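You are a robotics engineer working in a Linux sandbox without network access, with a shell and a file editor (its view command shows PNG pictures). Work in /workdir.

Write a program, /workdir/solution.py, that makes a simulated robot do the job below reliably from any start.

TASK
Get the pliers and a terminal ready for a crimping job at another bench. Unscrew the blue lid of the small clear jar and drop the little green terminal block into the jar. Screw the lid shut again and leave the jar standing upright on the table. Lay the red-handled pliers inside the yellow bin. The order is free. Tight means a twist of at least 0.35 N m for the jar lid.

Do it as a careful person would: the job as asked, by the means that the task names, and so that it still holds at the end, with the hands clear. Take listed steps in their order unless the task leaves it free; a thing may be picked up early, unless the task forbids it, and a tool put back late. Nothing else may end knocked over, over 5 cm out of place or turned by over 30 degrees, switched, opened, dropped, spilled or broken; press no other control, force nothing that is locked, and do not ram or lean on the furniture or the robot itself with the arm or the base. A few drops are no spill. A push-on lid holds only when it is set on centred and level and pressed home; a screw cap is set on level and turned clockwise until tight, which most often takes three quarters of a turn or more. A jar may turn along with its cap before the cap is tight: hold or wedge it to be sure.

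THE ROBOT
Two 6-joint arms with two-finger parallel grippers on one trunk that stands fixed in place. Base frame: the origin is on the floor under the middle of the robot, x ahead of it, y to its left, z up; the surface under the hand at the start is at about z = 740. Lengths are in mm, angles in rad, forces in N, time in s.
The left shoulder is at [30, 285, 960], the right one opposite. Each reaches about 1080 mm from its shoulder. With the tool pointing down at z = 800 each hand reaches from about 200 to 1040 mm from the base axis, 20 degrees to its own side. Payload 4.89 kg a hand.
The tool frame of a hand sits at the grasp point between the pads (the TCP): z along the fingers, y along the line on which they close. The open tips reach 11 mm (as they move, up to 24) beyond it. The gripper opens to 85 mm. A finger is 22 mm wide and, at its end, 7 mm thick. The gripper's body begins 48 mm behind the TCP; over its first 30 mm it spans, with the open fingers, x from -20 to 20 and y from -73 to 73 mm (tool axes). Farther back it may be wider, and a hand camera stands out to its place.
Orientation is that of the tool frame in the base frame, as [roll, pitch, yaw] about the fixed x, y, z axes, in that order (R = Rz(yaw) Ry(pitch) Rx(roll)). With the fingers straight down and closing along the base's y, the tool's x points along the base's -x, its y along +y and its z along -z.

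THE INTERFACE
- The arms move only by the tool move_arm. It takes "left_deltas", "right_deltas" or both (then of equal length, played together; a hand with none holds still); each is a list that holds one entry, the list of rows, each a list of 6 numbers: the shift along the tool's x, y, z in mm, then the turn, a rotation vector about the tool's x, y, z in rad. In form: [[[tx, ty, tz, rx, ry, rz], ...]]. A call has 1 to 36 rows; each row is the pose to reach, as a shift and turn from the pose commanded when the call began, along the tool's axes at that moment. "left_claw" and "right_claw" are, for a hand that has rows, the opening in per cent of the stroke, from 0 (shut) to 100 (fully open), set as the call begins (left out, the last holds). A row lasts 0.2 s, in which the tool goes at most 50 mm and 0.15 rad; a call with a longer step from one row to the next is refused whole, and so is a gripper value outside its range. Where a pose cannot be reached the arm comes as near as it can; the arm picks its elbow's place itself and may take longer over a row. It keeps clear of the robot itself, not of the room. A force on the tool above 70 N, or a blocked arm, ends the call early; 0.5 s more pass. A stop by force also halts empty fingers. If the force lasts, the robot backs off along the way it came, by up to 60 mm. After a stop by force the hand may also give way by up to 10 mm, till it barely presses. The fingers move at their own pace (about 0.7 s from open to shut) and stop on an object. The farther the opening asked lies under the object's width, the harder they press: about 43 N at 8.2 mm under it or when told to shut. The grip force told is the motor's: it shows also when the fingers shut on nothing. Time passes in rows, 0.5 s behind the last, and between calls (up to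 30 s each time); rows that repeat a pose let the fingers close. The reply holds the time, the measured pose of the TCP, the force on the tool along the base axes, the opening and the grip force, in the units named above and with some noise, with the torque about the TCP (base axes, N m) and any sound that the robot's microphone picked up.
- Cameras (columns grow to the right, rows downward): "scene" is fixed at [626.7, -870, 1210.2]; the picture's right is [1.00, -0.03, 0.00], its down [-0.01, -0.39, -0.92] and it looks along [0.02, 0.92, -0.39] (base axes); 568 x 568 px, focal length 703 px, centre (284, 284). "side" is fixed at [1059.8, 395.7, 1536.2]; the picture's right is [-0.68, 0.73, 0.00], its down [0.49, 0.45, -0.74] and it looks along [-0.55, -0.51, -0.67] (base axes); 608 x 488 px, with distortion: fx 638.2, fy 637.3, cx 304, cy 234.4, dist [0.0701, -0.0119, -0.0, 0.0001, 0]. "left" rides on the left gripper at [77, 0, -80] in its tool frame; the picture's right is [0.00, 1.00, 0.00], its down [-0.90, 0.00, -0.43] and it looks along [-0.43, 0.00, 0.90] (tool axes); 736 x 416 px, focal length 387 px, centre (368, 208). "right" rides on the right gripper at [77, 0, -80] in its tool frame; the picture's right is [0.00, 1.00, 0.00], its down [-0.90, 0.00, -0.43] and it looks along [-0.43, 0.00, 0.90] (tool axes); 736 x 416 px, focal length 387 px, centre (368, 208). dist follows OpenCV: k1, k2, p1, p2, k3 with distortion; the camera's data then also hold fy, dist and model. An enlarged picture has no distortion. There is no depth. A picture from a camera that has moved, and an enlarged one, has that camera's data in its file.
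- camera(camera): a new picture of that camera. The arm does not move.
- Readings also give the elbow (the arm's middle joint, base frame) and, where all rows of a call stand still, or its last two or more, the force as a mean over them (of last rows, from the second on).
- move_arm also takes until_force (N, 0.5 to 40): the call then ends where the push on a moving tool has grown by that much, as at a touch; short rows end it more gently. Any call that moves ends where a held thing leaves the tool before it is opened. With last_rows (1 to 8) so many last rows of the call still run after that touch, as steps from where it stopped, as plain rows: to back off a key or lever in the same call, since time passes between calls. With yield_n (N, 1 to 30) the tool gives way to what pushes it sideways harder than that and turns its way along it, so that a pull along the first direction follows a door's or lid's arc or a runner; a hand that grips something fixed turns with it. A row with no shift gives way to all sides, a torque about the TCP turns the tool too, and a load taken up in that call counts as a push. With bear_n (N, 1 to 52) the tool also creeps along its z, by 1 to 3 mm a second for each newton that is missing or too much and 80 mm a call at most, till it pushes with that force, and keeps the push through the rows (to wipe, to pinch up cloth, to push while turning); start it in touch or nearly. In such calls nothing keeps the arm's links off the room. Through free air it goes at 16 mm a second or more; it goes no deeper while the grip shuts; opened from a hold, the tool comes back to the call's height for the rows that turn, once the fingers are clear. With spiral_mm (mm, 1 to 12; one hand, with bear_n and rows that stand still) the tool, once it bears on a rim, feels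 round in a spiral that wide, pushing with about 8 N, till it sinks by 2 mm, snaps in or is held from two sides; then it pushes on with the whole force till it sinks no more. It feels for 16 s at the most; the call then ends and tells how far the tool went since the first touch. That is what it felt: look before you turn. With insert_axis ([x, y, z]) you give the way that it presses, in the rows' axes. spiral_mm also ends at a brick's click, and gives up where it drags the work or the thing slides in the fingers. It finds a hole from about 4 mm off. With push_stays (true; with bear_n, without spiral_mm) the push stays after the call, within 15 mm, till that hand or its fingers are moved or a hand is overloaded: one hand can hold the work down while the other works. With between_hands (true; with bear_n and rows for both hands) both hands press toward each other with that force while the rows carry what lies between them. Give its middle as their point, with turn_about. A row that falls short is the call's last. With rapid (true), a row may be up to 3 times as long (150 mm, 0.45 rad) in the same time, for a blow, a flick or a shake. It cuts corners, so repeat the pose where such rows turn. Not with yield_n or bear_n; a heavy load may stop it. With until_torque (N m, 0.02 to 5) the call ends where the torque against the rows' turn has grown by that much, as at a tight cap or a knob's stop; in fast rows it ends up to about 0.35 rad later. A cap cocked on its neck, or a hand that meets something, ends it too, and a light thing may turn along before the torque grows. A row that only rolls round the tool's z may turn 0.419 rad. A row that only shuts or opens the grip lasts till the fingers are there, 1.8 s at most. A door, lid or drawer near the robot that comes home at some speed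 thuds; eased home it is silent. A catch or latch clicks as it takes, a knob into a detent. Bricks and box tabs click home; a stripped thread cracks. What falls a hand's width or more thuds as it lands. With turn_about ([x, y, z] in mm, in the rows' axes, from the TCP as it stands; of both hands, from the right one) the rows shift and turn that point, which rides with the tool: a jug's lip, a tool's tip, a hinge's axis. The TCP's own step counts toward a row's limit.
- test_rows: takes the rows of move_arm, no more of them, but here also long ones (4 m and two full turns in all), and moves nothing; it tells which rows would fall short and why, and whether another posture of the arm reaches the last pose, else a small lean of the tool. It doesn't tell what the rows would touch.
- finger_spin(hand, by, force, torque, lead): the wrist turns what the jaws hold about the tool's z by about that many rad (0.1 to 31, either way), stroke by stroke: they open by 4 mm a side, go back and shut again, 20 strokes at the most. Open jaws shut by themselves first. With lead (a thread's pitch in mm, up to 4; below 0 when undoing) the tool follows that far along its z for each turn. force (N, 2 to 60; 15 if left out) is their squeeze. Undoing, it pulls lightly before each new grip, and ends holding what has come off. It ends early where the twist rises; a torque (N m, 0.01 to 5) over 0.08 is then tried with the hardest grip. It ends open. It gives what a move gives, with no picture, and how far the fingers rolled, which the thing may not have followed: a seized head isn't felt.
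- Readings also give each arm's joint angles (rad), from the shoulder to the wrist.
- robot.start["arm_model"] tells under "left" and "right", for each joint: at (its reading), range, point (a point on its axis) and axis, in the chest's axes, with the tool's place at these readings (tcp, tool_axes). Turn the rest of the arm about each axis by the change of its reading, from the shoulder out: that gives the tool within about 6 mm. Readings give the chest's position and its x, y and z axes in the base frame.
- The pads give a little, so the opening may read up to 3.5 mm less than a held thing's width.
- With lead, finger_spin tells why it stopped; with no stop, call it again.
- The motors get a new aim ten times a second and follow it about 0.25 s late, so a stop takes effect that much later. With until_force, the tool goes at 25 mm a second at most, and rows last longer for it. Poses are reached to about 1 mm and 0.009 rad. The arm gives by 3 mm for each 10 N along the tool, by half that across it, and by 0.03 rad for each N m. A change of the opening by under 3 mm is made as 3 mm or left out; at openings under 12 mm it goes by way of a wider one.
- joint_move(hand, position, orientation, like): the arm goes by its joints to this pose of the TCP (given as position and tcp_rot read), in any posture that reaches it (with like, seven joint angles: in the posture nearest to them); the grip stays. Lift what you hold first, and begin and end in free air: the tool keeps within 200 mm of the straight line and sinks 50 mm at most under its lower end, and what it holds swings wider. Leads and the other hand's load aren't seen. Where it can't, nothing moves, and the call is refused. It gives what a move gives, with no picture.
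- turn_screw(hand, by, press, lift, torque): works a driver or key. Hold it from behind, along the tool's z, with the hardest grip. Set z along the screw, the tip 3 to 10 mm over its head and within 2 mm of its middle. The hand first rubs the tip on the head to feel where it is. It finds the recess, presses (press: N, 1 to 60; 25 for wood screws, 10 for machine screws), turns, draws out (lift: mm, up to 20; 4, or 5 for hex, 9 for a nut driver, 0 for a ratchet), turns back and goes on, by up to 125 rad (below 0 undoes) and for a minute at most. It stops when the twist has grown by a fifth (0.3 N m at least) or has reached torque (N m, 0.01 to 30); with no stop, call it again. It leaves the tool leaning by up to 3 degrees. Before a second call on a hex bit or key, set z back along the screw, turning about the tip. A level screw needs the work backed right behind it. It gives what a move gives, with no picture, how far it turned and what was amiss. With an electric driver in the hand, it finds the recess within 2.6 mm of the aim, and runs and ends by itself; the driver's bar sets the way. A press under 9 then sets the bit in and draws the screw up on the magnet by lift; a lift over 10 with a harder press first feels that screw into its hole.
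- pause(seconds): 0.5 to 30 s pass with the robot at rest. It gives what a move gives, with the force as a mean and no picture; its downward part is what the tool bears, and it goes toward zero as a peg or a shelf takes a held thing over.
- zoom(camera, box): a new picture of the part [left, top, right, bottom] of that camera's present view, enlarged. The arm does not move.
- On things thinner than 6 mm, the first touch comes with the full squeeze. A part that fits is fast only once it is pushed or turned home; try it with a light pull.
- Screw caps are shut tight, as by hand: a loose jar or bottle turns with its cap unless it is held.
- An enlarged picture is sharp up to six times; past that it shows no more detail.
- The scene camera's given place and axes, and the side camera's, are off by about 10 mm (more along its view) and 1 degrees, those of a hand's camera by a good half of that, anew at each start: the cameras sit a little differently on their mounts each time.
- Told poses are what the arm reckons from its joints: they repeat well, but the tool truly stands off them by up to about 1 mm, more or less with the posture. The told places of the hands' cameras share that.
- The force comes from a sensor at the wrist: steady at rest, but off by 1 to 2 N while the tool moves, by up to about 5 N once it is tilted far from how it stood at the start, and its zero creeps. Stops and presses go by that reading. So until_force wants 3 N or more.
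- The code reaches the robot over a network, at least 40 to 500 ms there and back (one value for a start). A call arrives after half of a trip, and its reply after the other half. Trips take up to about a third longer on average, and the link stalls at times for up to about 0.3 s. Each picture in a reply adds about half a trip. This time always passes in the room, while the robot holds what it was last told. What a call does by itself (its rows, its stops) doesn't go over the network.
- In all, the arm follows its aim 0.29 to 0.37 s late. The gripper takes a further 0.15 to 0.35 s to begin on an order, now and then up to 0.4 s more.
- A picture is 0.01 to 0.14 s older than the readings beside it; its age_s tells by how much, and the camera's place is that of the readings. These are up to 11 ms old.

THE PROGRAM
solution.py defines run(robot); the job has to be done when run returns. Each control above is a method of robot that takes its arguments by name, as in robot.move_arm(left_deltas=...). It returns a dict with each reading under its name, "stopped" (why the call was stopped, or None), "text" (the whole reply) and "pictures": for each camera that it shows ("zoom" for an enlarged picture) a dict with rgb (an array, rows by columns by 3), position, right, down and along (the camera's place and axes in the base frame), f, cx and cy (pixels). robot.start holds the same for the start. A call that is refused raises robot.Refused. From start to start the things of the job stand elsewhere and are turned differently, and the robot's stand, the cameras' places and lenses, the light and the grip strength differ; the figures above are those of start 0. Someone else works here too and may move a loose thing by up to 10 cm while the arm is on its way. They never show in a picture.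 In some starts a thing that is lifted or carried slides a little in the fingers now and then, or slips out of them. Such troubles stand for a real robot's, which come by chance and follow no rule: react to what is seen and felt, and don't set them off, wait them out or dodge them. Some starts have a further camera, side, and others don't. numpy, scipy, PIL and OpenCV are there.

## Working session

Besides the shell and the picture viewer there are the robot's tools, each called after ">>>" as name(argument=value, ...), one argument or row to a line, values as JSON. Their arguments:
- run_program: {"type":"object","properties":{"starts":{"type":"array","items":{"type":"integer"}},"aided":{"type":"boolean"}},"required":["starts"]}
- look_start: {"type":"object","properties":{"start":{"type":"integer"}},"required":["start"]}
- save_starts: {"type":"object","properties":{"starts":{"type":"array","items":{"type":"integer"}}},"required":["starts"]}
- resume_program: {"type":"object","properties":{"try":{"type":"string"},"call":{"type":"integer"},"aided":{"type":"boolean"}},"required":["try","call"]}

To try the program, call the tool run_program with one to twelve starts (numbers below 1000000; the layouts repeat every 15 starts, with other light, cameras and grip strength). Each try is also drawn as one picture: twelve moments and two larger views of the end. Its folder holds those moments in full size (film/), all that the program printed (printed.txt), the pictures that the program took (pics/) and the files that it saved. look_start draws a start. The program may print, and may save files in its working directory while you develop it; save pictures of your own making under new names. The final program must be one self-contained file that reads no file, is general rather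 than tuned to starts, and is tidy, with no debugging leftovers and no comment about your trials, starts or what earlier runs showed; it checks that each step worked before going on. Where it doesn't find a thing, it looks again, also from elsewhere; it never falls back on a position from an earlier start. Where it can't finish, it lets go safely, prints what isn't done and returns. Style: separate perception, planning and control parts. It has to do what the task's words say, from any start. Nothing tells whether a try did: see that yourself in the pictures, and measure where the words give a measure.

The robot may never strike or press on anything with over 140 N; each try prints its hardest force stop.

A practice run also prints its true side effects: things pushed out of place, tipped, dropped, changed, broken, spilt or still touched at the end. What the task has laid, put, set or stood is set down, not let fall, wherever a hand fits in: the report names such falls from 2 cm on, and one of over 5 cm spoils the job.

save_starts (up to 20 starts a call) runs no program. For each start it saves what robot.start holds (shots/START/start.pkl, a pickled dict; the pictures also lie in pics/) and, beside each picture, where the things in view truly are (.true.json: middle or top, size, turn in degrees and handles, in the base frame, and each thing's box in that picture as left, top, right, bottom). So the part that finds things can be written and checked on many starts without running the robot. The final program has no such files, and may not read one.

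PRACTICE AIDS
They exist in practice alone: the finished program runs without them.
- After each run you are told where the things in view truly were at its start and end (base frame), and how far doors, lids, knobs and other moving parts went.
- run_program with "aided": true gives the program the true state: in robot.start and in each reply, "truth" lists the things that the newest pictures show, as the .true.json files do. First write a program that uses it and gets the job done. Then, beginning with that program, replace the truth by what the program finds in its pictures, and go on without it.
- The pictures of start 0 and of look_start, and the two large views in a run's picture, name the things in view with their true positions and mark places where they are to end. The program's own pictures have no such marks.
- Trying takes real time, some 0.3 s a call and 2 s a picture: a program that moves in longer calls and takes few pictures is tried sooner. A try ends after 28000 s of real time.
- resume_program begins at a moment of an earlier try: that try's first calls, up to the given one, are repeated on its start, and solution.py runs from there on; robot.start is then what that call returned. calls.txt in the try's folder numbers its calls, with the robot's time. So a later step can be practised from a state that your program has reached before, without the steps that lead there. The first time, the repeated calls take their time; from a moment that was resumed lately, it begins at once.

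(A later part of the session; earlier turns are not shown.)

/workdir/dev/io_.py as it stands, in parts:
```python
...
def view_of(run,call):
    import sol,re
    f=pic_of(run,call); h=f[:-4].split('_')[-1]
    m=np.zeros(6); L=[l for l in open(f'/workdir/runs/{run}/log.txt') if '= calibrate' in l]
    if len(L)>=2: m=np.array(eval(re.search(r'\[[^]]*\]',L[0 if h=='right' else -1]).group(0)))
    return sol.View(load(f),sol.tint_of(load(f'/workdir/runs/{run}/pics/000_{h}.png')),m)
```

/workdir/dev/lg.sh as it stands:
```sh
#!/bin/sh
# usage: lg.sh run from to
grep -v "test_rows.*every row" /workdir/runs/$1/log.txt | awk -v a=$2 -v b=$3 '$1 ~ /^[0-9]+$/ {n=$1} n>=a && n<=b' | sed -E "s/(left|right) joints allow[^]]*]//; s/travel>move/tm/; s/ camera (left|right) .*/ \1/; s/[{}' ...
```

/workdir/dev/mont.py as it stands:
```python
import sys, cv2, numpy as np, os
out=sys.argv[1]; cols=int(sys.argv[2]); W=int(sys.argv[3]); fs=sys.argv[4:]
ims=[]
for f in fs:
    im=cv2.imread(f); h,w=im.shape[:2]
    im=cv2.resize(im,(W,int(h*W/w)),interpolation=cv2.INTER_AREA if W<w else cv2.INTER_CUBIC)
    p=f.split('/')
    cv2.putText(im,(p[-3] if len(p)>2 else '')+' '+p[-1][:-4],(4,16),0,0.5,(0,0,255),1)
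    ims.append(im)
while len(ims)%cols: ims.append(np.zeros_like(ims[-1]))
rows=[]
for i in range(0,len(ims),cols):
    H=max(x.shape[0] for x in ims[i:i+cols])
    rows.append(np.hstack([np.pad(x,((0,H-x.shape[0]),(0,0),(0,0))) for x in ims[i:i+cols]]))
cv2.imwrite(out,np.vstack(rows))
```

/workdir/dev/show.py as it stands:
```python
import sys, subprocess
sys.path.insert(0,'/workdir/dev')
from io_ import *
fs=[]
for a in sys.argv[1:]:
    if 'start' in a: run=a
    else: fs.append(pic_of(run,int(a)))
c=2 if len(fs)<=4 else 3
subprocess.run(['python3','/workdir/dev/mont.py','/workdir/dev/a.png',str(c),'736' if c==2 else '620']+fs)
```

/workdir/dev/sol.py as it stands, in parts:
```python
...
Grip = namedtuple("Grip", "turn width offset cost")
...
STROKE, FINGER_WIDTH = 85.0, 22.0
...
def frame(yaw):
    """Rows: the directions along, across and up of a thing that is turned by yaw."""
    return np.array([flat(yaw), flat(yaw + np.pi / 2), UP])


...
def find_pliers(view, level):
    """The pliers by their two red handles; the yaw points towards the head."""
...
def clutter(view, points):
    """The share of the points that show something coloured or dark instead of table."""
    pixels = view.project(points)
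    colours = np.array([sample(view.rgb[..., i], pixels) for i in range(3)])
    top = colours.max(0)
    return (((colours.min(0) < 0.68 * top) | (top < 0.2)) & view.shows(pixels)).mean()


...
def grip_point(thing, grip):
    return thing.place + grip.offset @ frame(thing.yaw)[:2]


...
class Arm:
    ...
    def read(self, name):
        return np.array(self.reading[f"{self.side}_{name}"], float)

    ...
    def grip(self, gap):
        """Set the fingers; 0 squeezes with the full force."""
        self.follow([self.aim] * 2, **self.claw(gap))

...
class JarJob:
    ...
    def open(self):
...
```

>>> run_program(
  starts=[312,313,314,327,328,329,319,321,324,325,317,322],
  aided=true,
)

```text
start 312: the program ran to its end; ended at 484 s after 228 calls; force stops 0; side effects: none; picture: runs/032_start312/film.png
truly, at the start (base frame, mm): parts jar middle [650.0, -50.0, 775.0], turned -90.0 degrees; terminal block middle [828.0, -172.0, 745.0], turned 123.0 degrees; pliers middle [642.0, -222.0, 748.0], turned 91.0 degrees; parts bin middle [572.0, 322.0, 802.0], turned 55.0 degrees; claw turntable middle [841.0, 235.0, 815.0], turned to -0.0 degrees (shut -75.0, open 75.0); claw boom middle [836.0, 188.0, 826.0], turned to -0.0 degrees (shut -25.0, open 50.0); jar lid middle [650.0, -50.0, 807.0], turned -90.0 degrees
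truly, at the end (base frame, mm): parts jar middle [649.0, -50.0, 775.0], turned -91.0 degrees; terminal block middle [648.0, -50.0, 749.0], turned 143.0 degrees; pliers middle [585.0, 322.0, 752.0], turned 145.0 degrees; parts bin middle [572.0, 322.0, 802.0], turned 55.0 degrees
truly, parts that move: claw turntable turns from -75 (shut) to 75 (open) degrees: -0 at the start, -0 to -0 on the way, -0 at the end; claw boom turns from -25 (shut) to 50 (open) degrees: -0 at the start, -0 to -0 on the way, -0 at the end; pan knob turns from -150 (shut) to 150 (open) degrees: 0 at the start, 0 to 0 on the way, 0 at the end; claw finger turns from 0 (shut) to 35 (open) degrees: 17.5 at the start, 17.5 to 17.5 on the way, 17.5 at the end; claw thumb turns from 0 (shut) to 35 (open) degrees: 17.5 at the start, 17.5 to 17.5 on the way, 17.5 at the end; claw wrist turns from -75 (shut) to 75 (open) degrees: 0 at the start, 0 to 0 on the way, 0 at the end
Done: the pliers lie in the bin.
Done: the terminal block is in the jar.
Done: the lid is screwed tight.
Done: the jar stands upright.

start 313: the program ran to its end; ended at 470 s after 234 calls; force stops 0; side effects: none; picture: runs/032_start313/film.png
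truly, at the start (base frame, mm): parts jar middle [700.0, 50.0, 775.0], turned -90.0 degrees; terminal block middle [876.0, -135.0, 745.0], turned -54.0 degrees; pliers middle [674.0, -210.0, 748.0], turned 116.0 degrees; parts bin middle [619.0, 275.0, 802.0], turned -45.0 degrees
truly, at the end (base frame, mm): parts jar middle [698.0, 50.0, 775.0], turned -91.0 degrees; terminal block middle [698.0, 50.0, 749.0], turned -33.0 degrees; pliers middle [617.0, 263.0, 752.0], turned 45.0 degrees; parts bin middle [619.0, 275.0, 802.0], turned -45.0 degrees
truly, parts that move: claw finger turns from 0 (shut) to 35 (open) degrees: 17.5 at the start, 17.5 to 17.5 on the way, 17.5 at the end; claw thumb turns from 0 (shut) to 35 (open) degrees: 17.5 at the start, 17.5 to 17.5 on the way, 17.5 at the end; claw wrist turns from -75 (shut) to 75 (open) degrees: 0 at the start, 0 to 0 on the way, 0 at the end; claw boom turns from -25 (shut) to 50 (open) degrees: -0 at the start, -0 to -0 on the way, -0 at the end; claw turntable turns from -75 (shut) to 75 (open) degrees: -0 at the start, -0 to -0 on the way, -0 at the end; tester slider slides from 0 (shut) to 10 (open) mm: -0 at the start, -0 to -0 on the way, -0 at the end
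Done: the pliers lie in the bin.
Done: the terminal block is in the jar.
Done: the lid is screwed tight.
Done: the jar stands upright.

start 314: the program ran to its end; ended at 648 s after 371 calls; force stops 0; side effects: none; picture: runs/032_start314/film.png
truly, at the start (base frame, mm): parts jar middle [600.0, 50.0, 775.0], turned -90.0 degrees; terminal block middle [771.0, -15.0, 745.0], turned 179.0 degrees; pliers middle [653.0, -329.0, 748.0], turned -170.0 degrees; parts bin middle [471.0, 516.0, 802.0], turned 122.0 degrees; jar lid middle [600.0, 50.0, 807.0], turned -90.0 degrees; claw finger middle [775.0, 196.0, 828.0], turned to 17.5 degrees (shut 0.0, open 35.0); claw boom middle [786.0, 288.0, 826.0], turned to -0.0 degrees (shut -25.0, open 50.0); claw wrist middle [789.0, 235.0, 815.0], turned to 0.0 degrees (shut -75.0, open 75.0); claw turntable middle [791.0, 335.0, 815.0], turned to -0.0 degrees (shut -75.0, open 75.0); claw thumb middle [815.0, 196.0, 828.0], turned to 17.5 degrees (shut 0.0, open 35.0)
truly, at the end (base frame, mm): parts jar middle [600.0, 49.0, 775.0], turned -92.0 degrees; terminal block middle [599.0, 49.0, 749.0], turned 149.0 degrees; pliers middle [475.0, 528.0, 752.0], turned -148.0 degrees; parts bin middle [471.0, 516.0, 802.0], turned 122.0 degrees; tester slider middle [711.0, -457.0, 764.0], slid to -0.0 (shut 0.0, open 10.0)
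truly, parts that move: claw finger turns from 0 (shut) to 35 (open) degrees: 17.5 at the start, 17.5 to 17.5 on the way, 17.5 at the end; claw boom turns from -25 (shut) to 50 (open) degrees: -0 at the start, -0 to -0 on the way, -0 at the end; claw wrist turns from -75 (shut) to 75 (open) degrees: 0 at the start, 0 to 0 on the way, 0 at the end; claw turntable turns from -75 (shut) to 75 (open) degrees: -0 at the start, -0 to -0 on the way, -0 at the end; claw thumb turns from 0 (shut) to 35 (open) degrees: 17.5 at the start, 17.5 to 17.5 on the way, 17.5 at the end; pan knob turns from -150 (shut) to 150 (open) degrees: 0 at the start, 0 to 0 on the way, 0 at the end; tester slider slides from 0 (shut) to 10 (open) mm: -0 at the start, -0 to -0 on the way, -0 at the end; claw knob turns from -150 (shut) to 150 (open) degrees: 0 at the start, 0 to 0 on the way, 0 at the end
Trouble: the fingers met something on their way down to the pliers.
Trouble: the fingers met something on their way down to the pliers.
Trouble: something is in the way of the pliers.
Trouble: the lid has slid too far in the fingers.
Done: the pliers lie in the bin.
Done: the terminal block is in the jar.
Done: the lid is screwed tight.
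Done: the jar stands upright.

start 327: the program ran to its end; ended at 523 s after 283 calls; force stops 0; side effects: none; picture: runs/032_start327/film.png
truly, at the start (base frame, mm): parts jar middle [650.0, -50.0, 775.0], turned -90.0 degrees; terminal block middle [828.0, -172.0, 745.0], turned 123.0 degrees; pliers middle [642.0, -222.0, 748.0], turned 91.0 degrees; parts bin middle [572.0, 322.0, 802.0], turned 55.0 degrees; jar lid middle [650.0, -50.0, 807.0], turned -90.0 degrees; stripboard middle [725.0, -295.0, 748.0], turned -84.0 degrees; claw boom middle [836.0, 188.0, 826.0], turned to -0.0 degrees (shut -25.0, open 50.0); claw turntable middle [841.0, 235.0, 815.0], turned to -0.0 degrees (shut -75.0, open 75.0); claw finger middle [825.0, 96.0, 828.0], turned to 17.5 degrees (shut 0.0, open 35.0); claw wrist middle [839.0, 135.0, 815.0], turned to 0.0 degrees (shut -75.0, open 75.0)
truly, at the end (base frame, mm): parts jar middle [650.0, -50.0, 775.0], turned -91.0 degrees; terminal block middle [649.0, -50.0, 749.0], turned -37.0 degrees; pliers middle [560.0, 321.0, 752.0], turned -35.0 degrees; parts bin middle [572.0, 322.0, 802.0], turned 55.0 degrees
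truly, parts that move: claw boom turns from -25 (shut) to 50 (open) degrees: -0 at the start, -0 to -0 on the way, -0 at the end; claw turntable turns from -75 (shut) to 75 (open) degrees: -0 at the start, -0 to -0 on the way, -0 at the end; claw finger turns from 0 (shut) to 35 (open) degrees: 17.5 at the start, 17.5 to 17.5 on the way, 17.5 at the end; claw wrist turns from -75 (shut) to 75 (open) degrees: 0 at the start, 0 to 0 on the way, 0 at the end; claw thumb turns from 0 (shut) to 35 (open) degrees: 17.5 at the start, 17.5 to 17.5 on the way, 17.5 at the end
Trouble: the pliers slipped out of the fingers.
Trouble: the lid has slid too far in the fingers.
Done: the pliers lie in the bin.
Done: the terminal block is in the jar.
Done: the lid is screwed tight.
Done: the jar stands upright.

start 328: the program ran to its end; ended at 518 s after 282 calls; force stops 0; side effects: none; picture: runs/032_start328/film.png
truly, at the start (base frame, mm): parts jar middle [700.0, 50.0, 775.0], turned -90.0 degrees; terminal block middle [876.0, -135.0, 745.0], turned -54.0 degrees; pliers middle [674.0, -210.0, 748.0], turned 116.0 degrees; parts bin middle [619.0, 275.0, 802.0], turned -45.0 degrees; jar lid middle [700.0, 50.0, 807.0], turned -90.0 degrees; stripboard middle [775.0, -195.0, 748.0], turned -84.0 degrees; claw finger middle [875.0, 196.0, 828.0], turned to 17.5 degrees (shut 0.0, open 35.0); claw boom middle [886.0, 288.0, 826.0], turned to -0.0 degrees (shut -25.0, open 50.0); claw wrist middle [889.0, 235.0, 815.0], turned to 0.0 degrees (shut -75.0, open 75.0); claw thumb middle [915.0, 196.0, 828.0], turned to 17.5 degrees (shut 0.0, open 35.0); claw turntable middle [891.0, 335.0, 815.0], turned to -0.0 degrees (shut -75.0, open 75.0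); cell tester middle [795.0, -425.0, 755.0], turned -90.0 degrees; tester slider middle [811.0, -457.0, 764.0], slid to -0.0 (shut 0.0, open 10.0)
truly, at the end (base frame, mm): parts jar middle [700.0, 49.0, 775.0], turned -92.0 degrees; terminal block middle [698.0, 51.0, 749.0], turned -29.0 degrees; pliers middle [620.0, 286.0, 752.0], turned -135.0 degrees; parts bin middle [619.0, 275.0, 802.0], turned -45.0 degrees
truly, parts that move: claw finger turns from 0 (shut) to 35 (open) degrees: 17.5 at the start, 17.5 to 17.5 on the way, 17.5 at the end; claw boom turns from -25 (shut) to 50 (open) degrees: -0 at the start, -0 to -0 on the way, -0 at the end; claw wrist turns from -75 (shut) to 75 (open) degrees: 0 at the start, 0 to 0 on the way, 0 at the end; claw thumb turns from 0 (shut) to 35 (open) degrees: 17.5 at the start, 17.5 to 17.5 on the way, 17.5 at the end; claw turntable turns from -75 (shut) to 75 (open) degrees: -0 at the start, -0 to -0 on the way, -0 at the end; tester slider slides from 0 (shut) to 10 (open) mm: -0 at the start, -0 to -0 on the way, -0 at the end
Trouble: the pliers are not seen in the bin.
Trouble: the grip missed the terminal block.
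Done: the pliers lie in the bin.
Done: the terminal block is in the jar.
Done: the lid is screwed tight.
Done: the jar stands upright.

start 329: the program ran to its end; ended at 545 s after 264 calls; force stops 0; side effects: none; picture: runs/032_start329/film.png
truly, at the start (base frame, mm): parts jar middle [600.0, 50.0, 775.0], turned -90.0 degrees; terminal block middle [771.0, -15.0, 745.0], turned 179.0 degrees; pliers middle [653.0, -329.0, 748.0], turned -170.0 degrees; parts bin middle [471.0, 516.0, 802.0], turned 123.0 degrees; claw turntable middle [791.0, 335.0, 815.0], turned to -0.0 degrees (shut -75.0, open 75.0); claw boom middle [786.0, 288.0, 826.0], turned to -0.0 degrees (shut -25.0, open 50.0); claw wrist middle [789.0, 235.0, 815.0], turned to 0.0 degrees (shut -75.0, open 75.0); claw finger middle [775.0, 196.0, 828.0], turned to 17.5 degrees (shut 0.0, open 35.0); jar lid middle [600.0, 50.0, 807.0], turned -90.0 degrees; servo lead rig plug middle [816.0, 387.0, 762.0], turned -90.0 degrees; servo claw rig middle [795.0, 335.0, 765.0], turned -90.0 degrees; claw thumb middle [815.0, 196.0, 828.0], turned to 17.5 degrees (shut 0.0, open 35.0); claw knob middle [733.0, 644.0, 769.0], turned to 0.0 degrees (shut -150.0, open 150.0); tilt knob middle [713.0, 669.0, 769.0], turned to -50.0 degrees (shut -150.0, open 150.0); roll knob middle [694.0, 694.0, 769.0], turned to -0.0 degrees (shut -150.0, open 150.0); knob board middle [722.0, 687.0, 760.0], turned -52.0 degrees
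truly, at the end (base frame, mm): parts jar middle [600.0, 50.0, 775.0], turned -92.0 degrees; terminal block middle [598.0, 50.0, 749.0], turned -28.0 degrees; pliers middle [475.0, 527.0, 752.0], turned -147.0 degrees; parts bin middle [471.0, 516.0, 802.0], turned 123.0 degrees; tester slider middle [712.0, -458.0, 764.0], slid to -0.0 (shut 0.0, open 10.0)
truly, parts that move: claw turntable turns from -75 (shut) to 75 (open) degrees: -0 at the start, -0 to -0 on the way, -0 at the end; claw boom turns from -25 (shut) to 50 (open) degrees: -0 at the start, -0 to -0 on the way, -0 at the end; claw wrist turns from -75 (shut) to 75 (open) degrees: 0 at the start, 0 to 0 on the way, 0 at the end; claw finger turns from 0 (shut) to 35 (open) degrees: 17.5 at the start, 17.5 to 17.5 on the way, 17.5 at the end; claw thumb turns from 0 (shut) to 35 (open) degrees: 17.5 at the start, 17.5 to 17.5 on the way, 17.5 at the end; claw knob turns from -150 (shut) to 150 (open) degrees: 0 at the start, 0 to 0 on the way, 0 at the end; tilt knob turns from -150 (shut) to 150 (open) degrees: -50 at the start, -50 to -50 on the way, -50 at the end; roll knob turns from -150 (shut) to 150 (open) degrees: -0 at the start, -0 to -0 on the way, -0 at the end
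Done: the pliers lie in the bin.
Done: the terminal block is in the jar.
Done: the lid is screwed tight.
Done: the jar stands upright.

start 319: the program ran to its end; ended at 476 s after 240 calls; force stops 0; side effects: none; picture: runs/032_start319/film.png
truly, at the start (base frame, mm): parts jar middle [650.0, 50.0, 775.0], turned -90.0 degrees; terminal block middle [802.0, -74.0, 745.0], turned -72.0 degrees; pliers middle [701.0, -296.0, 748.0], turned 169.0 degrees; parts bin middle [617.0, 271.0, 802.0], turned -59.0 degrees; stripboard middle [725.0, -195.0, 748.0], turned -84.0 degrees; jar lid middle [650.0, 50.0, 807.0], turned -90.0 degrees; claw finger middle [825.0, 196.0, 828.0], turned to 17.5 degrees (shut 0.0, open 35.0); claw boom middle [836.0, 288.0, 826.0], turned to -0.0 degrees (shut -25.0, open 50.0); claw wrist middle [839.0, 235.0, 815.0], turned to 0.0 degrees (shut -75.0, open 75.0); claw turntable middle [841.0, 335.0, 815.0], turned to -0.0 degrees (shut -75.0, open 75.0)
truly, at the end (base frame, mm): parts jar middle [650.0, 49.0, 775.0], turned -92.0 degrees; terminal block middle [649.0, 50.0, 749.0], turned -31.0 degrees; pliers middle [613.0, 259.0, 752.0], turned 31.0 degrees; parts bin middle [617.0, 271.0, 802.0], turned -59.0 degrees
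truly, parts that move: claw finger turns from 0 (shut) to 35 (open) degrees: 17.5 at the start, 17.5 to 17.5 on the way, 17.5 at the end; claw boom turns from -25 (shut) to 50 (open) degrees: -0 at the start, -0 to -0 on the way, -0 at the end; claw wrist turns from -75 (shut) to 75 (open) degrees: 0 at the start, 0 to 0 on the way, 0 at the end; claw turntable turns from -75 (shut) to 75 (open) degrees: -0 at the start, -0 to -0 on the way, -0 at the end; claw thumb turns from 0 (shut) to 35 (open) degrees: 17.5 at the start, 17.5 to 17.5 on the way, 17.5 at the end; tester slider slides from 0 (shut) to 10 (open) mm: -0 at the start, -0 to -0 on the way, -0 at the end; heater switch turns from -12 (shut) to 12 (open) degrees: -12 at the start, -12 to -12 on the way, -12 at the end
Done: the pliers lie in the bin.
Done: the terminal block is in the jar.
Done: the lid is screwed tight.
Done: the jar stands upright.

start 321: the program ran to its end; ended at 497 s after 265 calls; force stops 0; side effects: none; picture: runs/032_start321/film.png
truly, at the start (base frame, mm): parts jar middle [700.0, 0.0, 775.0], turned -90.0 degrees; terminal block middle [856.0, -88.0, 745.0], turned -62.0 degrees; pliers middle [865.0, -168.0, 748.0], turned -176.0 degrees; parts bin middle [667.0, 190.0, 802.0], turned -74.0 degrees; stripboard middle [775.0, -245.0, 748.0], turned -84.0 degrees; jar lid middle [700.0, 0.0, 807.0], turned -90.0 degrees; cell tester middle [795.0, -475.0, 755.0], turned -90.0 degrees
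truly, at the end (base frame, mm): parts jar middle [701.0, 0.0, 775.0], turned -92.0 degrees; terminal block middle [702.0, 0.0, 749.0], turned -36.0 degrees; pliers middle [663.0, 182.0, 752.0], turned 17.0 degrees; parts bin middle [667.0, 190.0, 802.0], turned -74.0 degrees
truly, parts that move: claw finger turns from 0 (shut) to 35 (open) degrees: 17.5 at the start, 17.5 to 17.5 on the way, 17.5 at the end; claw thumb turns from 0 (shut) to 35 (open) degrees: 17.5 at the start, 17.5 to 17.5 on the way, 17.5 at the end; claw wrist turns from -75 (shut) to 75 (open) degrees: 0 at the start, 0 to 0 on the way, 0 at the end; claw boom turns from -25 (shut) to 50 (open) degrees: -0 at the start, -0 to -0 on the way, -0 at the end; claw turntable turns from -75 (shut) to 75 (open) degrees: -0 at the start, -0 to -0 on the way, -0 at the end
Trouble: the pliers slipped out of the fingers.
Done: the pliers lie in the bin.
Done: the terminal block is in the jar.
Done: the lid is screwed tight.
Done: the jar stands upright.

start 324: the program ran to its end; ended at 644 s after 364 calls; force stops 0; side effects: none; picture: runs/032_start324/film.png
truly, at the start (base frame, mm): parts jar middle [700.0, 50.0, 775.0], turned -90.0 degrees; terminal block middle [896.0, -20.0, 745.0], turned 106.0 degrees; pliers middle [894.0, -113.0, 748.0], turned -3.0 degrees; parts bin middle [650.0, 274.0, 802.0], turned 68.0 degrees; jar lid middle [700.0, 50.0, 807.0], turned -90.0 degrees; stripboard middle [775.0, -195.0, 748.0], turned -84.0 degrees
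truly, at the end (base frame, mm): parts jar middle [701.0, 49.0, 775.0], turned -92.0 degrees; terminal block middle [699.0, 50.0, 749.0], turned 147.0 degrees; pliers middle [663.0, 276.0, 752.0], turned 157.0 degrees; parts bin middle [650.0, 274.0, 802.0], turned 68.0 degrees
truly, parts that move: claw finger turns from 0 (shut) to 35 (open) degrees: 17.5 at the start, 17.5 to 17.5 on the way, 17.5 at the end; claw thumb turns from 0 (shut) to 35 (open) degrees: 17.5 at the start, 17.5 to 17.5 on the way, 17.5 at the end; claw wrist turns from -75 (shut) to 75 (open) degrees: 0 at the start, 0 to 0 on the way, 0 at the end; claw boom turns from -25 (shut) to 50 (open) degrees: -0 at the start, -0 to -0 on the way, -0 at the end; claw turntable turns from -75 (shut) to 75 (open) degrees: -0 at the start, -0 to -0 on the way, -0 at the end
Trouble: the pliers slipped out of the fingers.
Trouble: the pliers slipped out of the fingers.
Trouble: the pliers slipped out of the fingers.
Done: the pliers lie in the bin.
Done: the terminal block is in the jar.
Done: the lid is screwed tight.
Done: the jar stands upright.

start 325: the program ran to its end; ended at 474 s after 263 calls; force stops 0; side effects: none; picture: runs/032_start325/film.png
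truly, at the start (base frame, mm): parts jar middle [650.0, 50.0, 775.0], turned -90.0 degrees; terminal block middle [826.0, -20.0, 745.0], turned 0.0 degrees; pliers middle [820.0, -172.0, 748.0], turned -77.0 degrees; parts bin middle [536.0, 370.0, 802.0], turned -170.0 degrees; jar lid middle [650.0, 50.0, 807.0], turned -90.0 degrees; stripboard middle [725.0, -195.0, 748.0], turned -84.0 degrees
truly, at the end (base frame, mm): parts jar middle [650.0, 50.0, 775.0], turned -93.0 degrees; terminal block middle [648.0, 51.0, 749.0], turned -33.0 degrees; pliers middle [545.0, 362.0, 752.0], turned 100.0 degrees; parts bin middle [536.0, 370.0, 802.0], turned -170.0 degrees
truly, parts that move: claw finger turns from 0 (shut) to 35 (open) degrees: 17.5 at the start, 17.5 to 17.5 on the way, 17.5 at the end; claw thumb turns from 0 (shut) to 35 (open) degrees: 17.5 at the start, 17.5 to 17.5 on the way, 17.5 at the end; claw wrist turns from -75 (shut) to 75 (open) degrees: 0 at the start, 0 to 0 on the way, 0 at the end; claw boom turns from -25 (shut) to 50 (open) degrees: -0 at the start, -0 to -0 on the way, -0 at the end; claw turntable turns from -75 (shut) to 75 (open) degrees: -0 at the start, -0 to -0 on the way, -0 at the end
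Done: the pliers lie in the bin.
Done: the terminal block is in the jar.
Done: the lid is screwed tight.
Done: the jar stands upright.

start 317: the program ran to its end; ended at 576 s after 288 calls; force stops 0; side effects: none; picture: runs/032_start317/film.png
truly, at the start (base frame, mm): parts jar middle [650.0, 0.0, 775.0], turned -90.0 degrees; terminal block middle [776.0, -152.0, 745.0], turned -15.0 degrees; pliers middle [763.0, -333.0, 748.0], turned 172.0 degrees; parts bin middle [580.0, 191.0, 802.0], turned -174.0 degrees; claw boom middle [836.0, 238.0, 826.0], turned to -0.0 degrees (shut -25.0, open 50.0); stripboard middle [725.0, -245.0, 748.0], turned -84.0 degrees; claw finger middle [825.0, 146.0, 828.0], turned to 17.5 degrees (shut 0.0, open 35.0); claw turntable middle [841.0, 285.0, 815.0], turned to -0.0 degrees (shut -75.0, open 75.0); claw wrist middle [839.0, 185.0, 815.0], turned to 0.0 degrees (shut -75.0, open 75.0); jar lid middle [650.0, 0.0, 807.0], turned -90.0 degrees; claw thumb middle [865.0, 146.0, 828.0], turned to 17.5 degrees (shut 0.0, open 35.0); cell tester middle [745.0, -475.0, 755.0], turned -90.0 degrees; tester slider middle [761.0, -507.0, 764.0], slid to -0.0 (shut 0.0, open 10.0); servo claw rig middle [845.0, 285.0, 765.0], turned -90.0 degrees
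truly, at the end (base frame, mm): parts jar middle [649.0, -2.0, 775.0], turned -92.0 degrees; terminal block middle [648.0, -1.0, 749.0], turned -34.0 degrees; pliers middle [588.0, 181.0, 752.0], turned 96.0 degrees; parts bin middle [580.0, 191.0, 802.0], turned -174.0 degrees
truly, parts that move: claw boom turns from -25 (shut) to 50 (open) degrees: -0 at the start, -0 to -0 on the way, -0 at the end; claw finger turns from 0 (shut) to 35 (open) degrees: 17.5 at the start, 17.5 to 17.5 on the way, 17.5 at the end; claw turntable turns from -75 (shut) to 75 (open) degrees: -0 at the start, -0 to -0 on the way, -0 at the end; claw wrist turns from -75 (shut) to 75 (open) degrees: 0 at the start, 0 to 0 on the way, 0 at the end; claw thumb turns from 0 (shut) to 35 (open) degrees: 17.5 at the start, 17.5 to 17.5 on the way, 17.5 at the end; tester slider slides from 0 (shut) to 10 (open) mm: -0 at the start, -0 to -0 on the way, -0 at the end; heater switch turns from -12 (shut) to 12 (open) degrees: -12 at the start, -12 to -12 on the way, -12 at the end
Trouble: the pliers slipped out of the fingers.
Trouble: the pliers slipped out of the fingers.
Done: the pliers lie in the bin.
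Done: the terminal block is in the jar.
Done: the lid is screwed tight.
Done: the jar stands upright.

start 322: the program ran to its end; ended at 472 s after 230 calls; force stops 0; side effects: none; picture: runs/032_start322/film.png
truly, at the start (base frame, mm): parts jar middle [600.0, -50.0, 775.0], turned -90.0 degrees; terminal block middle [688.0, -203.0, 745.0], turned 149.0 degrees; pliers middle [530.0, -294.0, 748.0], turned 138.0 degrees; parts bin middle [520.0, 282.0, 802.0], turned -80.0 degrees; claw boom middle [786.0, 188.0, 826.0], turned to -0.0 degrees (shut -25.0, open 50.0); claw turntable middle [791.0, 235.0, 815.0], turned to -0.0 degrees (shut -75.0, open 75.0); claw finger middle [775.0, 96.0, 828.0], turned to 17.5 degrees (shut 0.0, open 35.0); claw wrist middle [789.0, 135.0, 815.0], turned to 0.0 degrees (shut -75.0, open 75.0); claw thumb middle [815.0, 96.0, 828.0], turned to 17.5 degrees (shut 0.0, open 35.0); servo claw rig middle [795.0, 235.0, 765.0], turned -90.0 degrees; servo lead rig plug middle [816.0, 287.0, 762.0], turned -90.0 degrees; jar lid middle [600.0, -50.0, 807.0], turned -90.0 degrees; stripboard middle [675.0, -295.0, 748.0], turned -84.0 degrees; green test lead middle [931.0, 240.0, 763.0]
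truly, at the end (base frame, mm): parts jar middle [599.0, -51.0, 775.0], turned -91.0 degrees; terminal block middle [599.0, -51.0, 749.0], turned -35.0 degrees; pliers middle [507.0, 273.0, 752.0], turned 10.0 degrees; parts bin middle [520.0, 282.0, 802.0], turned -80.0 degrees; tester slider middle [711.0, -557.0, 764.0], slid to -0.0 (shut 0.0, open 10.0); cell tester middle [695.0, -525.0, 755.0], turned -90.0 degrees
truly, parts that move: claw boom turns from -25 (shut) to 50 (open) degrees: -0 at the start, -0 to -0 on the way, -0 at the end; claw turntable turns from -75 (shut) to 75 (open) degrees: -0 at the start, -0 to -0 on the way, -0 at the end; claw finger turns from 0 (shut) to 35 (open) degrees: 17.5 at the start, 17.5 to 17.5 on the way, 17.5 at the end; claw wrist turns from -75 (shut) to 75 (open) degrees: 0 at the start, 0 to 0 on the way, 0 at the end; claw thumb turns from 0 (shut) to 35 (open) degrees: 17.5 at the start, 17.5 to 17.5 on the way, 17.5 at the end; pan knob turns from -150 (shut) to 150 (open) degrees: 0 at the start, 0 to 0 on the way, 0 at the end; roll knob turns from -150 (shut) to 150 (open) degrees: -0 at the start, -0 to -0 on the way, -0 at the end; tilt knob turns from -150 (shut) to 150 (open) degrees: -50 at the start, -50 to -50 on the way, -50 at the end
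Done: the pliers lie in the bin.
Done: the terminal block is in the jar.
Done: the lid is screwed tight.
Done: the jar stands upright.
```

```bash
cd /workdir && python3 dev/rep.py 032 | cut -c1-200
```

```text
032_start312 twist ['0.57'] spirals 0 Fmax 3.9 
032_start313 twist ['0.57'] spirals 0 Fmax 4.5 
032_start314 twist ['0.54'] spirals 0 Fmax 4.9 
   81 bring_near>pick>lower the fingers met something on their way down to 
   107 bring_near>pick>lower the fingers met something on their way down to 
   138 bring_near>set_down>lower something is in the way of the pliers.
   312 seat_lid>carry>travel the lid has slid too far in the fingers.
032_start317 twist ['0.58'] spirals 0 Fmax 4.8 
   77 step>pick>rise the pliers slipped out of the fingers. 2.0s [757, -340, 762]->[756, -340, 878] pliers [755, -324, 748] 166.0 1
   106 step>pick>rise the pliers slipped out of the fingers. 1.8s [750, -330, 762]->[749, -330, 866] pliers [750, -327, 748] 169.0 1
032_start319 twist ['0.45'] spirals 0 Fmax 5.0 
032_start321 twist ['0.5'] spirals 0 Fmax 3.0 
   81 step>pick>rise the pliers slipped out of the fingers. 1.9s [863, -174, 761]->[863, -174, 872] pliers [862, -167, 748] -177.0 1
032_start322 twist ['0.58'] spirals 0 Fmax 5.1 
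032_start324 twist ['0.56'] spirals 0 Fmax 4.8 
   93 bring_near>set_down>lower the pliers slipped out of the fingers. 14.5s [896, -103, 764]->[569, -59, 815] pliers [585, -65, 748] 88.0 1
   123 step>pick>rise the pliers slipped out of the fingers. 1.9s [577, -58, 762]->[578, -58, 858] pliers [583, -59, 748] 86.0 1
   152 step>pick>rise the pliers slipped out of the fingers. 1.9s [576, -54, 761]->[575, -54, 882] pliers [581, -52, 748] 84.0 1
032_start325 twist ['0.57'] spirals 0 Fmax 4.9 
032_start327 twist ['0.45'] spirals 0 Fmax 3.6 
   79 step>pick>rise the pliers slipped out of the fingers. 2.0s [633, -218, 762]->[633, -218, 888] pliers [643, -216, 748] 87.0 1
   226 seat_lid>carry>travel the lid has slid too far in the fingers.
032_start328 twist ['0.5'] spirals 0 Fmax 5.0 
   88 step>set_down>rise the pliers are not seen in the bin.
   129 bring_near>pick>grip the grip missed the terminal block.
032_start329 twist ['0.6'] spirals 0 Fmax 4.9 
```

```bash
cd /workdir && for s in "314 76 165" "328 84 104"; do set -- $s; echo == $1; dev/lg.sh 032_start$1 $2 $3 190 | sed -E 's/ T=\[[^]]*\]//' | grep -v "look left\|look right\|park>\|find_bin\|view_bin\|test_rows\|look_at>travel" | cut -c1-165; done
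```

```text
== 314
76 pick>hover>travel right right_claw: 74.19 t=98.9 [648.8,-336.5,892.1] h=-170.3 l=0.1 F=[-0.1,0.5,-0.3] gap=63.2 
77 pick>hover>lower right force: 6 t=102.9 [649.0,-336.6,817.1] h=-170.3 l=0.1 F=[-0.1,0.9,0.2] gap=63.2 
 = find_pliers ([ 654.74,-335.67, 739.96]),yaw=(-2.97),spread=(0.31))
80 bring_near>pick>hover right right_claw: 66.25 t=107.6 [650.2,-336.6,817.1] h=-170.3 l=0.1 F=[-0.2,0.9,0.5] gap=56.4 
81 bring_near>pick>lower right force: 4.0 t=111.1 [650.7,-336.7,765.8] h=-170.4 l=0.2 F=[-0.3,0.9,1.7] gap=56.4 stopped in row 10 (right hand): the force on the tool
 >>> Trouble: the fingers met something on their way down to the pliers.
82 clear_hands>rise right t=113.8 [650.2,-336.6,931.4] h=-170.3 l=0.1 F=[0.1,1.0,-0.4] gap=56.4 
 = find_lid ([600.22, 49.45,814.12]),yaw=0.0,spread=0.0)
 = find_pliers ([ 652.63,-335.86, 739.96]),yaw=(-2.97),spread=(0.05))
102 pick>hover>travel right right_claw: 74.18 t=143.5 [649.0,-337.1,891.6] h=-170.4 l=0.0 F=[0.0,0.9,-0.4] gap=63.2 
103 pick>hover>lower right force: 6 t=147.5 [648.6,-336.4,817.2] h=-170.4 l=0.0 F=[-0.2,0.5,0.5] gap=63.2 
 = find_pliers ([ 654.89,-335.4 , 739.96]),yaw=(-2.97),spread=(0.30))
106 bring_near>pick>hover right right_claw: 74.48 t=151.7 [651.2,-335.9,817.4] h=-170.4 l=0.0 F=[0.1,1.0,0.2] gap=63.2 
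107 bring_near>pick>lower right force: 4.0 t=155.0 [650.5,-335.8,764.3] h=-170.4 l=0.0 F=[-0.1,0.4,1.0] gap=63.2 stopped in row 9 (right hand): the force on the tool
 >>> Trouble: the fingers met something on their way down to the pliers.
108 clear_hands>rise right t=157.5 [650.6,-335.8,931.7] h=-170.4 l=0.0 F=[0.0,0.7,-0.2] gap=63.2 
 = find_lid ([600.08, 49.63,814.02]),yaw=0.0,spread=0.0)
 = find_pliers ([ 652.58,-335.56, 739.96]),yaw=(-2.97),spread=(0.12))
127 pick>hover>travel right right_claw: 46.02 t=187.3 [607.8,-343.4,891.6] h=-170.7 l=0.2 F=[0.1,0.7,-0.1] gap=39.3 
128 pick>hover>lower right force: 6 t=191.2 [607.0,-343.1,820.2] h=-170.7 l=0.1 F=[0.3,0.8,0.2] gap=39.3 
 = find_pliers ([ 654.34,-335.47, 739.96]),yaw=(-2.97),spread=(0.39))
131 bring_near>pick>hover right right_claw: 46.34 t=195.7 [609.0,-342.9,820.2] h=-170.7 l=0.1 F=[-0.4,0.8,-0.1] gap=39.3 
132 bring_near>pick>lower right force: 4.0 t=199.9 [609.4,-343.0,763.0] h=-170.7 l=0.1 F=[0.2,0.8,0.3] gap=39.3 stopped in row 13 (right hand): the force on the tool
133 step>bring_near>pick right t=201.0 [609.3,-343.1,765.3] h=-170.7 l=0.1 F=[-0.2,0.7,0.0] gap=39.3 
134 bring_near>pick>grip right right_claw: 0.0 t=202.7 [609.4,-343.1,765.4] h=-170.2 l=0.2 F=[0.2,0.7,0.4] gap=27.5 
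 * pliers [653.0,-328.0,748.0] -171.0 1
135 bring_near>pick>rise right t=204.6 [608.6,-343.0,852.2] h=-170.2 l=0.2 F=[-0.3,1.3,-1.1] gap=25.2 
 * pliers [643.0,-329.0,807.0] -170.0 50
137 set_down>carry>travel right t=208.3 [470.0,-14.3,851.4] h=90.3 l=0.0 F=[0.7,0.5,0.2] gap=24.8 
 * pliers [478.0,-51.0,807.0] 90.0 49
138 bring_near>set_down>lower right force: 4.0 t=209.4 [470.2,-13.9,851.0] h=90.3 l=0.1 F=[0.2,1.7,-0.3] gap=24.8 stopped in row 1 (right hand): the force on the too
 >>> Trouble: something is in the way of the pliers.
139 set_down>carry>travel right t=213.1 [609.3,-343.6,852.0] h=-170.5 l=0.1 F=[-0.2,0.9,-2.5] gap=24.8 
 * pliers [644.0,-330.0,808.0] -170.0 49
140 clear_hands>set_down>lower right force: 4.0 t=214.1 [609.1,-343.7,851.1] h=-170.5 l=0.1 F=[-0.1,0.9,-1.0] gap=24.8 stopped in row 2 (right hand): the force on th
 * pliers [644.0,-330.0,807.0] -170.0 49
141 clear_hands>lower right force: 4.0 t=215.2 [608.9,-343.6,851.1] h=-170.5 l=0.1 F=[0.3,1.0,-2.0] gap=24.8 stopped in row 1 (right hand): the force on the tool cha
142 clear_hands>grip right right_claw: 42.11 t=216.8 [609.3,-342.6,851.1] h=-170.5 l=0.1 F=[0.5,1.3,-0.3] gap=36.0 
 * pliers [610.0,-335.0,748.0] -172.0 1
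143 clear_hands>rise right t=218.7 [609.2,-342.8,931.1] h=-170.5 l=0.1 F=[0.1,0.5,-0.2] gap=36.0 
 = find_lid ([600.07, 49.45,813.97]),yaw=0.0,spread=0.0)
 = find_pliers ([ 609.43,-342.35, 739.96]),yaw=(-2.99),spread=0.0)
== 328
84 line_up>carry>travel right t=131.1 [621.6,277.8,929.5] h=-135.3 l=0.2 F=[0.4,-0.3,-2.1] gap=49.7 
 * pliers [618.0,285.0,915.0] -135.0 1
86 step>set_down>lower right force: 4.0 t=140.4 [622.7,279.1,768.5] h=-135.3 l=0.3 F=[0.4,-0.2,-1.5] gap=49.3 stopped in row 26 (right hand): the force on the tool c
 * pliers [620.0,287.0,753.0] -135.0 4
87 step>set_down>grip right right_claw: 70.94 t=142.1 [622.7,279.1,768.6] h=-135.3 l=0.2 F=[0.3,-0.1,0.5] gap=60.1 
 * pliers [620.0,286.0,752.0] -135.0 1
88 step>set_down>rise right t=144.9 [622.8,279.3,929.8] h=-135.3 l=0.1 F=[0.4,-0.1,0.3] gap=60.1 
 >>> Trouble: the pliers are not seen in the bin.
 = find_lid ([699.13, 48.96,813.43]),yaw=0.0,spread=0.0)
```

```bash
cd /workdir && python3 dev/show.py 032_start314 78 129; dev/lg.sh 032_start329 76 84 190 | sed -E 's/ T=\[[^]]*\]//' | grep -v "look left\|look right\|park>\|find_bin\|view_bin\|test_rows\|look_at>travel" | cut -c1-135; grep -l "pick>hover.*right_claw': 4[0-9]\.\|pick>hover.*left_claw': 4[5-9]\." runs/0[123]*/log.txt
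```

```text
84 pick>hover>travel right right_claw: 74.20 t=137.0 [650.6,-336.9,891.1] h=-170.4 l=0.1 F=[0.5,0.1,0.0] gap=63.3 
runs/011_start1/log.txt
runs/011_start9/log.txt
runs/016_start1036/log.txt
runs/020_start1004/log.txt
runs/020_start1007/log.txt
runs/022_start204/log.txt
runs/023_start1017/log.txt
runs/023_start1021/log.txt
runs/024_start1021/log.txt
runs/024_start1026/log.txt
runs/025_start1022/log.txt
runs/025_start1029/log.txt
runs/025_start1030/log.txt
runs/025_start1031/log.txt
runs/026_start209/log.txt
runs/026_start211/log.txt
runs/026_start219/log.txt
runs/027_start219/log.txt
runs/027_start226/log.txt
runs/031_start301/log.txt
runs/031_start309/log.txt
runs/032_start314/log.txt
runs/032_start324/log.txt
```

View /workdir/dev/a.png

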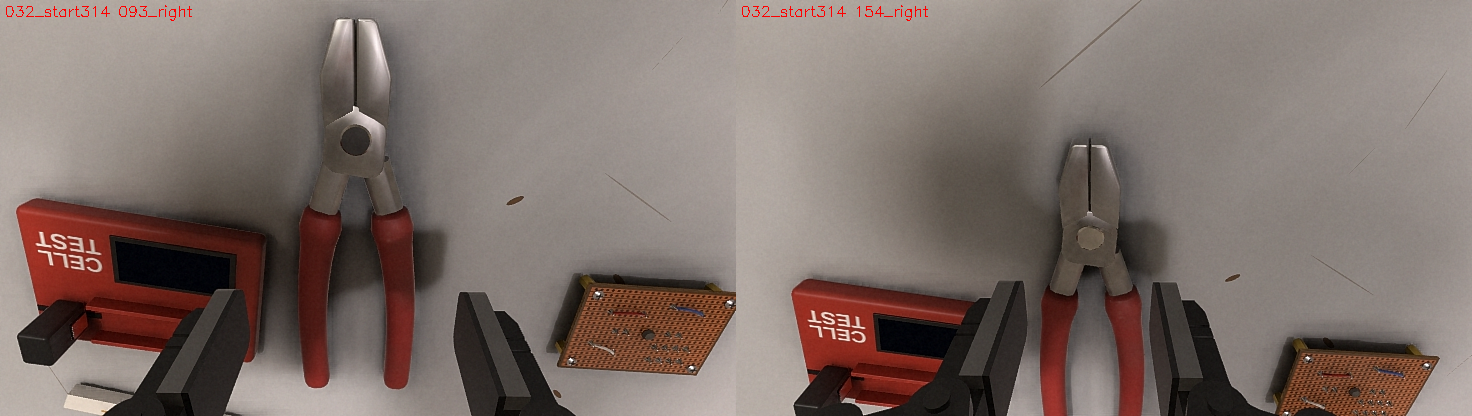

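```bash
cd /workdir && grep -E "pick>grip.*claw': 0.0.*gap=(2[0-9]|3[0-9])\." runs/0[123]*/log.txt | cut -c1-70; grep -A1 -E "pick>rise" runs/0[23]*/log.txt | grep "\* pliers" | awk '{print $NF}' | sort -n | uniq -c | tr '\n' ';'; echo; grep -E "lower.*force|met something" runs/0[23]*_start{1004,209,224,329,314,1019,1034,1049,1059}/log.txt 2>/dev/null | grep -B1 "met something" | grep -v "^--" | sed -E 's/ T=\[[^]]*\]//' | cut -c6-150 | head -20
```

```text
runs/020_start1004/log.txt:136 bring_near>pick>grip  right {'right_cla
runs/020_start1007/log.txt:112 bring_near>pick>grip  left {'left_claw'
runs/026_start209/log.txt:134 bring_near>pick>grip  right {'right_claw
runs/032_start314/log.txt:134 bring_near>pick>grip  right {'right_claw
    114 1;      1 3;      6 4;      2 5;      1 19;      1 50;      1 178;      7 179;
020_start1004/log.txt:89 bring_near>pick>lower  right {'until_force': 4.0} t=140.9 [649.6, -336.5, 765.9] h=-170.3 l=0.0 F=[0.4, 0.0, 1.6] gap=56
020_start1004/log.txt:  >>> Trouble: the fingers met something on their way down to the pliers.
020_start1004/log.txt:112 bring_near>pick>lower  right {'until_force': 4.0} t=184.1 [649.5, -335.6, 764.4] h=-170.1 l=0.1 F=[0.3, -0.2, 1.1] gap=
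020_start1004/log.txt:  >>> Trouble: the fingers met something on their way down to the pliers.
026_start209/log.txt:81 bring_near>pick>lower  right {'until_force': 4.0} t=130.7 [652.2, -337.3, 766.4] h=-170.3 l=0.0 F=[0.2, -0.1, 1.4] gap=56
026_start209/log.txt:  >>> Trouble: the fingers met something on their way down to the pliers.
026_start209/log.txt:107 bring_near>pick>lower  right {'until_force': 4.0} t=180.3 [652.3, -337.4, 764.7] h=-170.2 l=0.4 F=[-0.4, -0.3, 0.9] gap=
026_start209/log.txt:  >>> Trouble: the fingers met something on their way down to the pliers.
032_start314/log.txt:81 bring_near>pick>lower  right {'until_force': 4.0} t=111.1 [650.7, -336.7, 765.8] h=-170.4 l=0.2 F=[-0.3, 0.9, 1.7] gap=56
032_start314/log.txt:  >>> Trouble: the fingers met something on their way down to the pliers.
032_start314/log.txt:107 bring_near>pick>lower  right {'until_force': 4.0} t=155.0 [650.5, -335.8, 764.3] h=-170.4 l=0.0 F=[-0.1, 0.4, 1.0] gap=6
032_start314/log.txt:  >>> Trouble: the fingers met something on their way down to the pliers.
```

```bash
cd /workdir && for s in "020_start1004 136 143" "026_start209 134 141" "020_start1007 112 118"; do set -- $s; echo == $1; dev/lg.sh $1 $2 $3 190 | sed -E 's/ T=\[[^]]*\]//' | grep -v "look left\|look right\|park>\|find_bin\|view_bin\|test_rows\|look_at>travel" | cut -c1-125; done; ls -d runs/0[23]*_start* | awk -F'start' '$2%15==14' | tr '\n' ' '; grep -h -A1 -E "pick>grip  right.*claw': 0.0" runs/032_start329/log.txt runs/027_start224/log.txt 2>/dev/null| head -4 | cut -c1-150
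```

```text
== 020_start1004
136 bring_near>pick>grip right right_claw: 0.0 t=230.7 [604.6,-343.7,764.7] h=-170.3 l=0.1 F=[0.0,0.6,0.2] gap=24.0 
 * pliers [653.0,-329.0,748.0] -171.0 1
137 bring_near>pick>rise right t=232.7 [604.7,-343.8,851.7] h=-170.3 l=0.3 F=[0.6,0.5,-1.7] gap=24.0 
 * pliers [653.0,-329.0,834.0] -171.0 1
139 set_down>carry>travel right t=236.9 [469.2,-14.1,851.4] h=90.4 l=0.3 F=[0.6,0.3,-1.6] gap=24.0 
 * pliers [477.0,-65.0,830.0] 90.0 5
140 bring_near>set_down>lower right force: 4.0 t=242.8 [469.4,-13.5,764.9] h=89.9 l=0.4 F=[0.8,0.0,-1.7] gap=24.0 stopped in 
 * pliers [477.0,-65.0,748.0] 90.0 1
141 bring_near>set_down>grip right right_claw: 41.17 t=244.4 [469.5,-13.5,765.2] h=89.9 l=0.3 F=[0.4,-0.3,0.2] gap=34.9 
 * pliers [476.0,-64.0,748.0] 90.0 1
142 bring_near>set_down>rise right t=247.1 [468.9,-14.2,931.1] h=89.9 l=0.1 F=[0.1,0.3,0.4] gap=34.9 
== 026_start209
134 bring_near>pick>grip right right_claw: 0.0 t=234.2 [606.6,-345.8,765.3] h=-170.5 l=0.1 F=[-1.4,0.7,0.4] gap=24.1 
135 bring_near>pick>rise right t=236.3 [606.3,-346.1,851.7] h=-170.5 l=0.2 F=[-0.6,0.4,-2.8] gap=24.1 
 * pliers [653.0,-330.0,834.0] -170.0 1
137 set_down>carry>travel right t=240.6 [469.5,-14.7,852.1] h=90.0 l=0.2 F=[-0.9,0.4,-2.0] gap=24.1 
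 * pliers [476.0,-65.0,834.0] 90.0 1
138 bring_near>set_down>lower right force: 4.0 t=246.6 [470.4,-14.3,765.6] h=90.0 l=0.1 F=[-0.3,0.4,-1.7] gap=24.1 stopped in
 * pliers [477.0,-64.0,748.0] 90.0 1
139 bring_near>set_down>grip right right_claw: 41.29 t=248.3 [470.4,-14.3,765.8] h=90.0 l=0.1 F=[-0.3,0.2,0.2] gap=34.8 
140 bring_near>set_down>rise right t=251.1 [469.6,-14.7,931.1] h=90.0 l=0.1 F=[-0.8,0.5,-0.5] gap=34.8 
== 020_start1007
112 bring_near>pick>grip left left_claw: 0.0 t=195.2 [467.9,106.8,768.6] h=128.9 l=36.1 F=[0.5,4.2,2.4] gap=24.0 
 * pliers [507.0,72.0,748.0] 130.0 1
113 bring_near>pick>rise left t=198.1 [468.5,107.0,930.6] h=128.8 l=35.9 F=[0.3,1.8,-2.3] gap=24.0 
 * pliers [507.0,72.0,909.0] 129.0 3
 * parts bin [580.0,206.0,802.0] -177.0 0
115 set_down>carry>travel left t=200.8 [481.3,-73.4,930.6] h=135.1 l=36.0 F=[0.1,2.8,-1.4] gap=24.0 
 * pliers [524.0,-104.0,909.0] 135.0 3
116 bring_near>set_down>lower left force: 4.0 t=209.4 [481.4,-73.2,770.7] h=135.1 l=36.4 F=[0.1,2.4,-1.0] gap=24.0 stopped in
 * pliers [524.0,-104.0,749.0] 136.0 2
117 bring_near>set_down>grip left left_claw: 41.17 t=211.2 [481.5,-73.2,771.0] h=135.1 l=36.4 F=[-0.2,2.5,0.9] gap=34.8 
 * pliers [524.0,-104.0,748.0] 136.0 1
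118 bring_near>set_down>rise left t=213.9 [481.6,-73.2,930.8] h=135.2 l=35.9 F=[0.1,1.9,0.2] gap=34.8 
runs/020_start1004 runs/023_start1019 runs/026_start209 runs/027_start224 runs/028_start1004 runs/032_start314 runs/032_start329 91 bring_near>pick>grip  right {'right_claw': 0.0} t=154.7 [651.7, -335.7, 763.9] h=-170.3 l=0.0 F=[0.4, -0.4, 0.1] T=[0.02, 0.01, -0.01] gap=49.2 
        * pliers [653.0, -328.0, 748.0] -171.0 1
--
145 bring_near>pick>grip  right {'right_claw': 0.0} t=273.6 [773.4, -13.8, 766.9] h=179.0 l=0.2 F=[0.3, 0.2, 0.1] T=[-0.03, 0.05, 0.0] gap=8.1 
```

```bash
cd /workdir/dev && cat > t_prints.py <<'EOF'
import re,glob,numpy as np
from io_ import *
import sol
from sol import *
def prints(thing,grip,slack,w):
    half=min(grip.width+thing.spread+slack,STROKE)/2
    pts=[[x,s*(half+y),8] for x in range(-12,13,2) for y in range(1,w) for s in (-1,1)]
    return grip_point(thing,grip)+np.array(pts)@frame(thing.yaw+grip.turn)
G=[Grip(0.0,48.0,(4,0),0),Grip(0.0,48.0,(13,0),0),Grip(0.0,24.0,(48,0),0)]
rows=[]
for d in sorted(glob.glob('/workdir/runs/03[12]_*')+glob.glob('/workdir/runs/02[67]_*')):
    run=d.split('/')[-1]; L=open(d+'/log.txt').read().split('\n')
    for i,l in enumerate(L):
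        if 'hover>look' in l and 'find_pliers Thing' in L[i+1]+L[i+2]:
            call=int(l.split()[0]); v=view_of(run,call); th=find_pliers(v,740.0)
            if th is None: continue
            r=[[round(float(clutter(v,prints(th,g,s,w))),2) for g in G for s in (15,8)] for w in (11,15)]
            rows.append((int(run.split('start')[1])%15,run,call,r)); break
for r in sorted(rows):
    if max(max(x) for x in r[3])>0.02: print(*r)
print(len(rows))
EOF
python3 t_prints.py
```

```text
4 027_start229 74 [[0.03, 0.02, 0.07, 0.05, 0.12, 0.06], [0.04, 0.02, 0.1, 0.07, 0.17, 0.1]]
14 026_start209 78 [[0.11, 0.05, 0.04, 0.01, 0.0, 0.0], [0.15, 0.09, 0.06, 0.03, 0.0, 0.0]]
14 027_start224 86 [[0.12, 0.05, 0.03, 0.01, 0.0, 0.0], [0.18, 0.1, 0.06, 0.03, 0.0, 0.0]]
14 032_start314 78 [[0.15, 0.07, 0.05, 0.02, 0.0, 0.0], [0.2, 0.12, 0.07, 0.04, 0.0, 0.0]]
14 032_start329 86 [[0.12, 0.03, 0.03, 0.01, 0.0, 0.0], [0.18, 0.09, 0.05, 0.02, 0.0, 0.0]]
48
```

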